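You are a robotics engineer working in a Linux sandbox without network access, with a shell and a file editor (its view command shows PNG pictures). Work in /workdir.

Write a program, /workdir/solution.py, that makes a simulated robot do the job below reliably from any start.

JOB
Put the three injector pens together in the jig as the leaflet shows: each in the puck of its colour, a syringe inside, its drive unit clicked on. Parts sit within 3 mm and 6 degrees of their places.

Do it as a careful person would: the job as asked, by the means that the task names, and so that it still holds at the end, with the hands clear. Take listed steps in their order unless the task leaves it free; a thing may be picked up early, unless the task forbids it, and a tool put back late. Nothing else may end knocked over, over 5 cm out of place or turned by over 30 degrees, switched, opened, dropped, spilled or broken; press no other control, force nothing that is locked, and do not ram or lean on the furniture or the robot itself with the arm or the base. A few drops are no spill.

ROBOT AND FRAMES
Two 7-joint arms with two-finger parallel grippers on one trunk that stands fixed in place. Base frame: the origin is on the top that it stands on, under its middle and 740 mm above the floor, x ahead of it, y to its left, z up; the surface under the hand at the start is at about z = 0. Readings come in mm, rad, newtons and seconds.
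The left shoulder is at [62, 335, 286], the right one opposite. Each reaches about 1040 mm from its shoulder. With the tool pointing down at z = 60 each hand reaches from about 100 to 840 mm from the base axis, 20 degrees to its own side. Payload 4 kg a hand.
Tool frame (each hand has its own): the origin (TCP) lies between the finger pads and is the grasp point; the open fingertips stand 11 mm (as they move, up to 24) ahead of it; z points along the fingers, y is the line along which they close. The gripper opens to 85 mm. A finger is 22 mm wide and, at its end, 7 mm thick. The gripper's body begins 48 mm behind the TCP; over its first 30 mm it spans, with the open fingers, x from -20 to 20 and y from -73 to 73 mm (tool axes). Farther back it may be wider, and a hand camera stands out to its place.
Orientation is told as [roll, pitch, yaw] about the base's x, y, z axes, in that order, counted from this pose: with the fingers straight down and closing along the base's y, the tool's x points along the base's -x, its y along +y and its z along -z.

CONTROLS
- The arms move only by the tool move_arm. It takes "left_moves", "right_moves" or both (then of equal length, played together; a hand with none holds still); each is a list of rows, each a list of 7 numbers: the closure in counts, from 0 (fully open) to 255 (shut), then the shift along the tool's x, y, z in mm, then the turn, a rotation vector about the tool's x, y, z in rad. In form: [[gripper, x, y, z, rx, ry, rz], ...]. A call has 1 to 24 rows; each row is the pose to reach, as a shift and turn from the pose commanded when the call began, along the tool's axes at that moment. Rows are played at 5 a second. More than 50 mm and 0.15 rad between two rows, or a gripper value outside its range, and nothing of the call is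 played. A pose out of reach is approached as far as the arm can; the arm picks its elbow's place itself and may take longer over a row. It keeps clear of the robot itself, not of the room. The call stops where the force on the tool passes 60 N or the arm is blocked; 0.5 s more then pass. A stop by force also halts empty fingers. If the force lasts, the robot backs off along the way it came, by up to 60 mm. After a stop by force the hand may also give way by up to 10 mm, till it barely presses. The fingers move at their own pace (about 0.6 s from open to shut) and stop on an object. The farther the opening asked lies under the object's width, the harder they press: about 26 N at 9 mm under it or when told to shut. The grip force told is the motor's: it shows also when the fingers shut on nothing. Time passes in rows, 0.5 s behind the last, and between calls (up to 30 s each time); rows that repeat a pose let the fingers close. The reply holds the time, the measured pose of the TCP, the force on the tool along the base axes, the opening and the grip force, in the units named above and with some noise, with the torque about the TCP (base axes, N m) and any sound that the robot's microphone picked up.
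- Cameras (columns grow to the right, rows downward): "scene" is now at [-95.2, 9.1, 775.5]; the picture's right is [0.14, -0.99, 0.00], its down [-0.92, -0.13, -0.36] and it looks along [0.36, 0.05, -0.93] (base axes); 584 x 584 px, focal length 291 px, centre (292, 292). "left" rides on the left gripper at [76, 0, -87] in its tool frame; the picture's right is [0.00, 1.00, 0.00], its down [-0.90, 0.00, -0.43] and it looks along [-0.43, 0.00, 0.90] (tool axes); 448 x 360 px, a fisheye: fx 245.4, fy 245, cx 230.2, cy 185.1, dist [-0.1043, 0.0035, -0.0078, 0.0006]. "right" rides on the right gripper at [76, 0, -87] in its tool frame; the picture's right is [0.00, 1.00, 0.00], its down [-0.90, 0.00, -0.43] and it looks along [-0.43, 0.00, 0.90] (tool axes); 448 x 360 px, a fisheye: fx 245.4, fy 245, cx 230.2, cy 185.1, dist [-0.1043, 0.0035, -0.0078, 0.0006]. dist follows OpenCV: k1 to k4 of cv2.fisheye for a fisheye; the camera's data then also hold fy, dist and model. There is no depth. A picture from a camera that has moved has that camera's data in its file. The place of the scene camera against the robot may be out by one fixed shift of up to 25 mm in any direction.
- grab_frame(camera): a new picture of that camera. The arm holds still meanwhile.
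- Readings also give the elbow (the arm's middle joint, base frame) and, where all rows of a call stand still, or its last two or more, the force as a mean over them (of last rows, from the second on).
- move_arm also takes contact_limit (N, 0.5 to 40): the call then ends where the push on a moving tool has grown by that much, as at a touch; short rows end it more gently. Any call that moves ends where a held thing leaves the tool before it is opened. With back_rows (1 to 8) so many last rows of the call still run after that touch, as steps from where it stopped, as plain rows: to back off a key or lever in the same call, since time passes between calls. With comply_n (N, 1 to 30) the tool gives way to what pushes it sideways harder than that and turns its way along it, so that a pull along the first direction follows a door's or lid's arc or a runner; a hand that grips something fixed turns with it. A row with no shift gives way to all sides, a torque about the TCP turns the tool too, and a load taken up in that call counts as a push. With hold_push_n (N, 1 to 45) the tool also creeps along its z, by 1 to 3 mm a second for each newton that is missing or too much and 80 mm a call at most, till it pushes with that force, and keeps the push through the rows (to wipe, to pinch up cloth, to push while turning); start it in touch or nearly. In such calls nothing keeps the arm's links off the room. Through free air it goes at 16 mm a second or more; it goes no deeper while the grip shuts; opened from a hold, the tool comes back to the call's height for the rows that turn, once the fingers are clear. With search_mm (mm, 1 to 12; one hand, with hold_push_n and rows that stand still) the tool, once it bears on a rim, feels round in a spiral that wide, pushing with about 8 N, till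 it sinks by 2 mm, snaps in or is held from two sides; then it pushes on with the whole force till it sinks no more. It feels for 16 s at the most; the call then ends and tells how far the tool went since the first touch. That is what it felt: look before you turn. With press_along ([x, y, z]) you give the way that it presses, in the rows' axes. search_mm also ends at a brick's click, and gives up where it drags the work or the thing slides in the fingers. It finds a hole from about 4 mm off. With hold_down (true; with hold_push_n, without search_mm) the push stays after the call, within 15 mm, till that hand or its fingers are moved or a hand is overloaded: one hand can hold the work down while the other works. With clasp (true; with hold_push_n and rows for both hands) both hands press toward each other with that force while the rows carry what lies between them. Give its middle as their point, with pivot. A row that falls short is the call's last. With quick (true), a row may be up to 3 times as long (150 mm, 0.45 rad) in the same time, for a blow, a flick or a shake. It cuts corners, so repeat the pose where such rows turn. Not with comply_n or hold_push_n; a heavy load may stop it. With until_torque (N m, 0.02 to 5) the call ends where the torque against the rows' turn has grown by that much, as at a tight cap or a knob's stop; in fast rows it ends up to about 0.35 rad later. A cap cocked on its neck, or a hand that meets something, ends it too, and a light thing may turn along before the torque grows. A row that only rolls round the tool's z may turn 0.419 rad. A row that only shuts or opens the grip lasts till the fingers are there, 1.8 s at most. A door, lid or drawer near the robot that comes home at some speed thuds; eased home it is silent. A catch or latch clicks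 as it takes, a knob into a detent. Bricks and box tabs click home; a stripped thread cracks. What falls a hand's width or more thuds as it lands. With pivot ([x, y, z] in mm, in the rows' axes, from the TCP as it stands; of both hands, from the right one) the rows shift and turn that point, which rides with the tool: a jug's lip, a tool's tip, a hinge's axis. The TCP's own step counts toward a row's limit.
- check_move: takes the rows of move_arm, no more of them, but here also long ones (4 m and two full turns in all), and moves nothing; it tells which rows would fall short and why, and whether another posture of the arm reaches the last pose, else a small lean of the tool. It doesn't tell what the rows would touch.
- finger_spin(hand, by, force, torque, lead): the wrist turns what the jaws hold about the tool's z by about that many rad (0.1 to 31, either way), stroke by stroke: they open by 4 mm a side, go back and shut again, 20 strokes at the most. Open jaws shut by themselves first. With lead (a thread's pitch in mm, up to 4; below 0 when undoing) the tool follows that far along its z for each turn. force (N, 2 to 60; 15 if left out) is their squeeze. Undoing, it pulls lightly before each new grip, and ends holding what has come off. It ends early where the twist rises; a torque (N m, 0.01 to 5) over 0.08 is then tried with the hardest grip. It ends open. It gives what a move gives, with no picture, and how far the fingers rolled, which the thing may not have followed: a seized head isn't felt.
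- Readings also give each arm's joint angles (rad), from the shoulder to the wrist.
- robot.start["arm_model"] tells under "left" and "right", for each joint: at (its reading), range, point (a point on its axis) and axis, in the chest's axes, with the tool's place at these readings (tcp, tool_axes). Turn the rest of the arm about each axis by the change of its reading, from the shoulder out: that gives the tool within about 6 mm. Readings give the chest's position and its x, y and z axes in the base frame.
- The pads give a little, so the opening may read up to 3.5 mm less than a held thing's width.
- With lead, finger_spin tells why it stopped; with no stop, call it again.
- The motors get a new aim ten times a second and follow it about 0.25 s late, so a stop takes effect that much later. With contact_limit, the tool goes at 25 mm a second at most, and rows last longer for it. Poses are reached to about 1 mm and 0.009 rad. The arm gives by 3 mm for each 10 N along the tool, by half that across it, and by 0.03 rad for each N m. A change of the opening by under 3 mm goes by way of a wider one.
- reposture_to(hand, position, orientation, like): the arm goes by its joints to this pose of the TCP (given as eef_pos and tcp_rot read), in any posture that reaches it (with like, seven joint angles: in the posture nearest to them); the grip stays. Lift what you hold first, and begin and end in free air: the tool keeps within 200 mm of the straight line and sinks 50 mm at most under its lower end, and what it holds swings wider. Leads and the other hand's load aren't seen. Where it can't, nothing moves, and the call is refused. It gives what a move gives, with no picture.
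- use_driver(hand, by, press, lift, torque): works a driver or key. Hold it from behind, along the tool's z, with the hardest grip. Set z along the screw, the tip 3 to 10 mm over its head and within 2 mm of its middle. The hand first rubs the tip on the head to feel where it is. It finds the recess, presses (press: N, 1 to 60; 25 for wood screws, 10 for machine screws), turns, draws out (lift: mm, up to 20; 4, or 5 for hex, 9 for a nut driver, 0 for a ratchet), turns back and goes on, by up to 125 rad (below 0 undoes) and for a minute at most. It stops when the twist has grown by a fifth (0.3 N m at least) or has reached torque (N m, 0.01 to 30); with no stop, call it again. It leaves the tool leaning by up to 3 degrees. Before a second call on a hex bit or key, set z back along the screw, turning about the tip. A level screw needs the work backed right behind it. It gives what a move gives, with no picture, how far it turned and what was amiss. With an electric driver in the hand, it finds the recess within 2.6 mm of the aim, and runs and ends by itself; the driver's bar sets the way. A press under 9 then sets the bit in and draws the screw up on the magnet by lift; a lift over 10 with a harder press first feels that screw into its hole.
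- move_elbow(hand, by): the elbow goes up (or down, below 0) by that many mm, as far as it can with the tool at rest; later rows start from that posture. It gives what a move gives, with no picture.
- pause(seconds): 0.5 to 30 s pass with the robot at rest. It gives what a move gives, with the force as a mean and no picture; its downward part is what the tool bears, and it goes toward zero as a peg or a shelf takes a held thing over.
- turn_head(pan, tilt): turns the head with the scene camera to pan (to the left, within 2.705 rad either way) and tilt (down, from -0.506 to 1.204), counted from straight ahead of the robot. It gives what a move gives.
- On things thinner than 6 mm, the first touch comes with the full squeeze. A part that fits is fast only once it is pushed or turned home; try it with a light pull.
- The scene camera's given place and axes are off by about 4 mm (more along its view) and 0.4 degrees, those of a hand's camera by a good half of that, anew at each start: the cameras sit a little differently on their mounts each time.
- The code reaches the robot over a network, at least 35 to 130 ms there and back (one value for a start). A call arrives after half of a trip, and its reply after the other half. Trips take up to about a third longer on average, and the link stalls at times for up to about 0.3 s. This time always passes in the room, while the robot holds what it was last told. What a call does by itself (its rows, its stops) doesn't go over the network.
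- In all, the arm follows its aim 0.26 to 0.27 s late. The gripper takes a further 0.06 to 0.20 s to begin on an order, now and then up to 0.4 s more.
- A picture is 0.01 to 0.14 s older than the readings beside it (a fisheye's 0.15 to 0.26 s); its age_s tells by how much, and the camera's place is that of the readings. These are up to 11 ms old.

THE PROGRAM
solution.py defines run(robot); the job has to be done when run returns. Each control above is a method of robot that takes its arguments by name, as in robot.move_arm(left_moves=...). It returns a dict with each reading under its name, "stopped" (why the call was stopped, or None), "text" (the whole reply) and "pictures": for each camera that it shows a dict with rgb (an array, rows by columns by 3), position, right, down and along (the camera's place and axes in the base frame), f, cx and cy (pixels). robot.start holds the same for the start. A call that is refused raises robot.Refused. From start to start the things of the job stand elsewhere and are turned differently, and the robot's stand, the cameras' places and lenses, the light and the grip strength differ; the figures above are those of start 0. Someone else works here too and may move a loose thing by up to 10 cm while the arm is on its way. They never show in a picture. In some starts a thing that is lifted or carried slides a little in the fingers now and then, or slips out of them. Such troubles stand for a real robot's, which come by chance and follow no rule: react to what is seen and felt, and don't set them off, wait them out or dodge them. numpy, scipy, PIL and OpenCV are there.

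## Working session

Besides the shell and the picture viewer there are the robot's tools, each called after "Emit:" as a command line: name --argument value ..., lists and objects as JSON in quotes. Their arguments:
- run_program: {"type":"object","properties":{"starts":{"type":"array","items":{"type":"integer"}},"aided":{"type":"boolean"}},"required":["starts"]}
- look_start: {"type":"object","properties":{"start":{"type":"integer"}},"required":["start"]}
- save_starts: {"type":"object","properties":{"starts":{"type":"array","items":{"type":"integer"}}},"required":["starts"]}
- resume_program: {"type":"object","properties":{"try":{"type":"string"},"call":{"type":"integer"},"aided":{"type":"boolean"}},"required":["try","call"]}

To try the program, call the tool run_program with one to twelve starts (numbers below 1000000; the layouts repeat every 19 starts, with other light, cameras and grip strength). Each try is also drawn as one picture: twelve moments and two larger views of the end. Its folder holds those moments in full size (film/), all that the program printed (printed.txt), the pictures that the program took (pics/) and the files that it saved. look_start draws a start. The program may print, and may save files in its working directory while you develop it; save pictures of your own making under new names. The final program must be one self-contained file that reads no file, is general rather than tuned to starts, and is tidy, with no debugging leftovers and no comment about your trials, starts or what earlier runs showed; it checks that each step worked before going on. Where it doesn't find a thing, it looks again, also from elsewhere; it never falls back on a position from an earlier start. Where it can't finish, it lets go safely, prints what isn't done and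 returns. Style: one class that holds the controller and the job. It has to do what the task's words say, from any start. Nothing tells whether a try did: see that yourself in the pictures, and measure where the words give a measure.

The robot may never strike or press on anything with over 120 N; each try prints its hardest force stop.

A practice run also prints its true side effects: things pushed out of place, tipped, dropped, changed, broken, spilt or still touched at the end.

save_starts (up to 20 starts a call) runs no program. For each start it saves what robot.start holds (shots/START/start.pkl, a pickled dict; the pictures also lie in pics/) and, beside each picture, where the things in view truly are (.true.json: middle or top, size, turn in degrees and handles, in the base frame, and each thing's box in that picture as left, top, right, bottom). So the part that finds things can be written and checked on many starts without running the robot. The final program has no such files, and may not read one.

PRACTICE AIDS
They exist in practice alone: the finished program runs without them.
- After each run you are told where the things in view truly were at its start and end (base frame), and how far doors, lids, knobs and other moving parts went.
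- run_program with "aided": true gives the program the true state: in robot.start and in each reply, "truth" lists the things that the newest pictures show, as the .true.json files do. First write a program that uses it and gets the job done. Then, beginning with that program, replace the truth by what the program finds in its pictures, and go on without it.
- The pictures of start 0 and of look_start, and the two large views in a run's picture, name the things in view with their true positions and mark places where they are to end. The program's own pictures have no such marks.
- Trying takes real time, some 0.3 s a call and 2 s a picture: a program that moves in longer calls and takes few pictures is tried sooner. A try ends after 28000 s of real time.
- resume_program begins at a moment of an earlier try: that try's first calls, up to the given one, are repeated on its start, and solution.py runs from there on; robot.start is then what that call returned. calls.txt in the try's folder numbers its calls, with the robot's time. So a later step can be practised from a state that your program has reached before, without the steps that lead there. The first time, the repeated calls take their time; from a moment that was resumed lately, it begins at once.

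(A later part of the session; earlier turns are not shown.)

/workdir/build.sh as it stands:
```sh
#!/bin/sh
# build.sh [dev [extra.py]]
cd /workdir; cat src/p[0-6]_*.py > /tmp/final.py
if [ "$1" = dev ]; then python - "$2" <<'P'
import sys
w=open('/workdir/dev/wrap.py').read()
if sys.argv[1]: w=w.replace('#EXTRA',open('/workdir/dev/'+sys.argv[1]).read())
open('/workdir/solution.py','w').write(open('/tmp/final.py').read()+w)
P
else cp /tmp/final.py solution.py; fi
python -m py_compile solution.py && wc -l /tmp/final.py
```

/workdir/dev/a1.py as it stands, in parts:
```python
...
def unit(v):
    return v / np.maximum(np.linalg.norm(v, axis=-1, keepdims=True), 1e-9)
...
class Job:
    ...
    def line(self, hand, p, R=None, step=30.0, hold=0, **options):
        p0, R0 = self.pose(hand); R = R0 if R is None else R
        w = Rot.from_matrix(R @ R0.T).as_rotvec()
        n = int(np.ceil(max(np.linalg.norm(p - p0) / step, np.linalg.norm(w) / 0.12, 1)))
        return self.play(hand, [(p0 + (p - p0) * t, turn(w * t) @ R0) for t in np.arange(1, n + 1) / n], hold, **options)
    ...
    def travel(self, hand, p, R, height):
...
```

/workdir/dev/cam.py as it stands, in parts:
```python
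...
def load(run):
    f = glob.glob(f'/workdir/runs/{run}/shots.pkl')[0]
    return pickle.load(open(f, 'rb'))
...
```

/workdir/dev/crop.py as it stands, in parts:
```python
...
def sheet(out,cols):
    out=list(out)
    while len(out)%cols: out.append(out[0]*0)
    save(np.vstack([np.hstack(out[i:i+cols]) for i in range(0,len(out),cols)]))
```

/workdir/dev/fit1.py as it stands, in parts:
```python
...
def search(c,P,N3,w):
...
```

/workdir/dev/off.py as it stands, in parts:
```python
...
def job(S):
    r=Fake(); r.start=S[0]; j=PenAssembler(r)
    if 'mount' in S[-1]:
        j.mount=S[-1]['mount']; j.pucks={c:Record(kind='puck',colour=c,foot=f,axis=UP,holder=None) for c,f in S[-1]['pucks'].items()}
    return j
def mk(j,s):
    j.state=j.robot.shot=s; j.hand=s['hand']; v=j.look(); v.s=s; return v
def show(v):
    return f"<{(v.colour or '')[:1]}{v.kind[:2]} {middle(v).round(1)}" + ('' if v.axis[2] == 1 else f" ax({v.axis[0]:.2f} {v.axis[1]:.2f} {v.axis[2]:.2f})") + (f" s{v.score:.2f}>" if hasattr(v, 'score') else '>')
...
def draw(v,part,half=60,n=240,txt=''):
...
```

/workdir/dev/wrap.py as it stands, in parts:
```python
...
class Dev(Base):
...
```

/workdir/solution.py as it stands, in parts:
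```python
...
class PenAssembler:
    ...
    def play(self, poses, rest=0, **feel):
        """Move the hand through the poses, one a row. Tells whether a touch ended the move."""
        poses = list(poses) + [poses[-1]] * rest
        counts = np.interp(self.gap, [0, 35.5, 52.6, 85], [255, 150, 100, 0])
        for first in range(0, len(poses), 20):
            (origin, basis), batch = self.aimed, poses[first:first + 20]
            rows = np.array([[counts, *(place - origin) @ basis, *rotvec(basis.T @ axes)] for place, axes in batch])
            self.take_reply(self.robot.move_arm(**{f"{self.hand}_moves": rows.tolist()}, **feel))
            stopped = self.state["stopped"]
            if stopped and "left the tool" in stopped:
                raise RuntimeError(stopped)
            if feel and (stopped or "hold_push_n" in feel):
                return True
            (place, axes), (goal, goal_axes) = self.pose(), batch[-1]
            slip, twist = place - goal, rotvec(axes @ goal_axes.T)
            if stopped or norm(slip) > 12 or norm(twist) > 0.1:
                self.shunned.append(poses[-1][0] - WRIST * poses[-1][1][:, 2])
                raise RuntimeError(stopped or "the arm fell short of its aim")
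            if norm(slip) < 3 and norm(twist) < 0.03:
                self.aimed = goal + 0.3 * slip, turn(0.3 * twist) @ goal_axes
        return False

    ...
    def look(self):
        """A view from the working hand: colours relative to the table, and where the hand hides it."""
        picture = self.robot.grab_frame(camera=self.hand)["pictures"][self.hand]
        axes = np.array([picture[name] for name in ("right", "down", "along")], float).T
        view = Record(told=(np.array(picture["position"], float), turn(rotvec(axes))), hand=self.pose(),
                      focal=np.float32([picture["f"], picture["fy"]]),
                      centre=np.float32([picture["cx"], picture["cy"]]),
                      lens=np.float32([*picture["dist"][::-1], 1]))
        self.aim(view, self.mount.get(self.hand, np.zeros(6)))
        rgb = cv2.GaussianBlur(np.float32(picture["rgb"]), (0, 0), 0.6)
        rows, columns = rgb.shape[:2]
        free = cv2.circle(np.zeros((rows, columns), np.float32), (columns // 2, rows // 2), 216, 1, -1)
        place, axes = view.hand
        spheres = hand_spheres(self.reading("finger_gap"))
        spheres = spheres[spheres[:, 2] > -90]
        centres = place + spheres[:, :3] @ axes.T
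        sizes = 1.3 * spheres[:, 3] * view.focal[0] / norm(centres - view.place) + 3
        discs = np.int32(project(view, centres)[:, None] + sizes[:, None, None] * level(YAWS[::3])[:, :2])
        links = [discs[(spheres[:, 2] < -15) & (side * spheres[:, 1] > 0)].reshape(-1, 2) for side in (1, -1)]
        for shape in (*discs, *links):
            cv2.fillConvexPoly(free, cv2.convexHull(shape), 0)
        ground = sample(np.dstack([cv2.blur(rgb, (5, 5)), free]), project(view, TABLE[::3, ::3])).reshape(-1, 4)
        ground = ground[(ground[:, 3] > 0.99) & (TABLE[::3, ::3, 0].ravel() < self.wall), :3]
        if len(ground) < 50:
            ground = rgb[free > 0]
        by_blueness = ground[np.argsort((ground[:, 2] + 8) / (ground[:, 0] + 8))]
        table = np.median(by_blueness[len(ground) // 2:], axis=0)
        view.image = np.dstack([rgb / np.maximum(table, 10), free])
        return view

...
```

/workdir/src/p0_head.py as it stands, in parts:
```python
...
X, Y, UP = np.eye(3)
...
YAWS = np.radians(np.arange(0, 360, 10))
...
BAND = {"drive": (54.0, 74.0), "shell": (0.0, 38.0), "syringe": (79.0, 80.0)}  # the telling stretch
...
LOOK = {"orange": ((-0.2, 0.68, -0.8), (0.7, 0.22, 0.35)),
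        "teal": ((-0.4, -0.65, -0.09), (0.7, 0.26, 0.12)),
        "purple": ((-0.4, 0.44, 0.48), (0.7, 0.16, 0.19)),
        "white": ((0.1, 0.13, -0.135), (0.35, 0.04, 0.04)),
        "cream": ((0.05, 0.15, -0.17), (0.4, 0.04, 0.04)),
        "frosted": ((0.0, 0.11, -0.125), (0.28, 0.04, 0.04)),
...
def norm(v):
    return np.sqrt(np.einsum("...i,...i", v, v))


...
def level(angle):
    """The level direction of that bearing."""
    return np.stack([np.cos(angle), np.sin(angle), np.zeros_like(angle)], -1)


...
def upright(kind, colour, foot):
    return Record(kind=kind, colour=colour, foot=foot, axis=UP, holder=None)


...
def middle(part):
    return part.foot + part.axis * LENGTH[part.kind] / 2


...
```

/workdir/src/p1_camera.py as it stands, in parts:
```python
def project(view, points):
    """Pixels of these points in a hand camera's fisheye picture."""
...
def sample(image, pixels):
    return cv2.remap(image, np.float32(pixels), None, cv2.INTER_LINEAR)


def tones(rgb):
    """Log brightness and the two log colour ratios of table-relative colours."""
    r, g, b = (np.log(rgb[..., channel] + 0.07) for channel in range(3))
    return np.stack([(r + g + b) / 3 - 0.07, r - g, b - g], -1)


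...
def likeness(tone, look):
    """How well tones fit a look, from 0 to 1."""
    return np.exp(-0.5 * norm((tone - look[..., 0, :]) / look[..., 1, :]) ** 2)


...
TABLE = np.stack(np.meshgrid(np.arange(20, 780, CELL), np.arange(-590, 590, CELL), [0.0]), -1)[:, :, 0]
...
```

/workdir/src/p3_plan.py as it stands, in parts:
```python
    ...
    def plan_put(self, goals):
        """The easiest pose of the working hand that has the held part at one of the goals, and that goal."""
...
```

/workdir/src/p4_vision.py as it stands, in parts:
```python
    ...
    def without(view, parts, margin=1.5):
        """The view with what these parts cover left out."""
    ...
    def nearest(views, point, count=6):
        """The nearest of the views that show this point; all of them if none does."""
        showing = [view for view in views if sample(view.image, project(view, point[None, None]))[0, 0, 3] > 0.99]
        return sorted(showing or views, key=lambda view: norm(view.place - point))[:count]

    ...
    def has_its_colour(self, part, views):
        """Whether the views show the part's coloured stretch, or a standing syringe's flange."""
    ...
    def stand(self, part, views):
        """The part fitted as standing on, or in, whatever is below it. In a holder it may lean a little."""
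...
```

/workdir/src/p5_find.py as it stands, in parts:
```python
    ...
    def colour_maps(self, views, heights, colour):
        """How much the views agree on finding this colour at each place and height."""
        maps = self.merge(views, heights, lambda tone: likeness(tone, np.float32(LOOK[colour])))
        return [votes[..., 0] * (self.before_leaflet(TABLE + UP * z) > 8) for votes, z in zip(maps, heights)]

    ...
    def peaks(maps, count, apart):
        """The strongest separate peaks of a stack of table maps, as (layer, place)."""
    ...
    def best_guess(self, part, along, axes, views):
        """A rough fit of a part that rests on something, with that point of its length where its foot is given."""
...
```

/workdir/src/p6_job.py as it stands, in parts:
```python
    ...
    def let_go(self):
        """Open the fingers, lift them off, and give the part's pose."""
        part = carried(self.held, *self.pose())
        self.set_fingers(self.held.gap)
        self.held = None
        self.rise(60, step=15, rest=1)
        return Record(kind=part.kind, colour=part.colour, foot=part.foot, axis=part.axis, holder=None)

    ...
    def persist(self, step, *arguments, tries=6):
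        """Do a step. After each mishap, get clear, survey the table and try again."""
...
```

View /workdir/runs/035_start247/film.png

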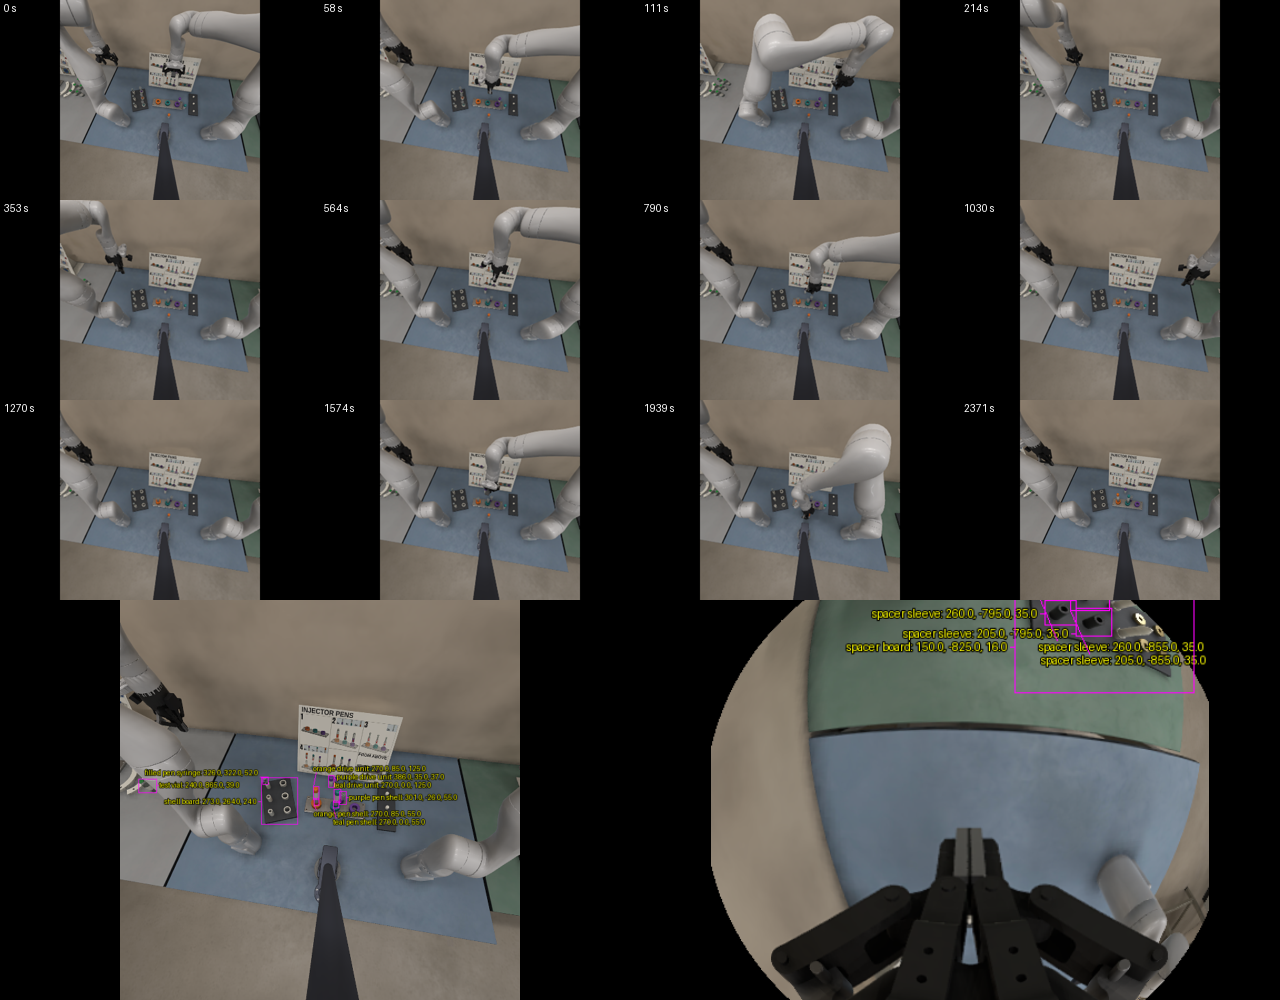

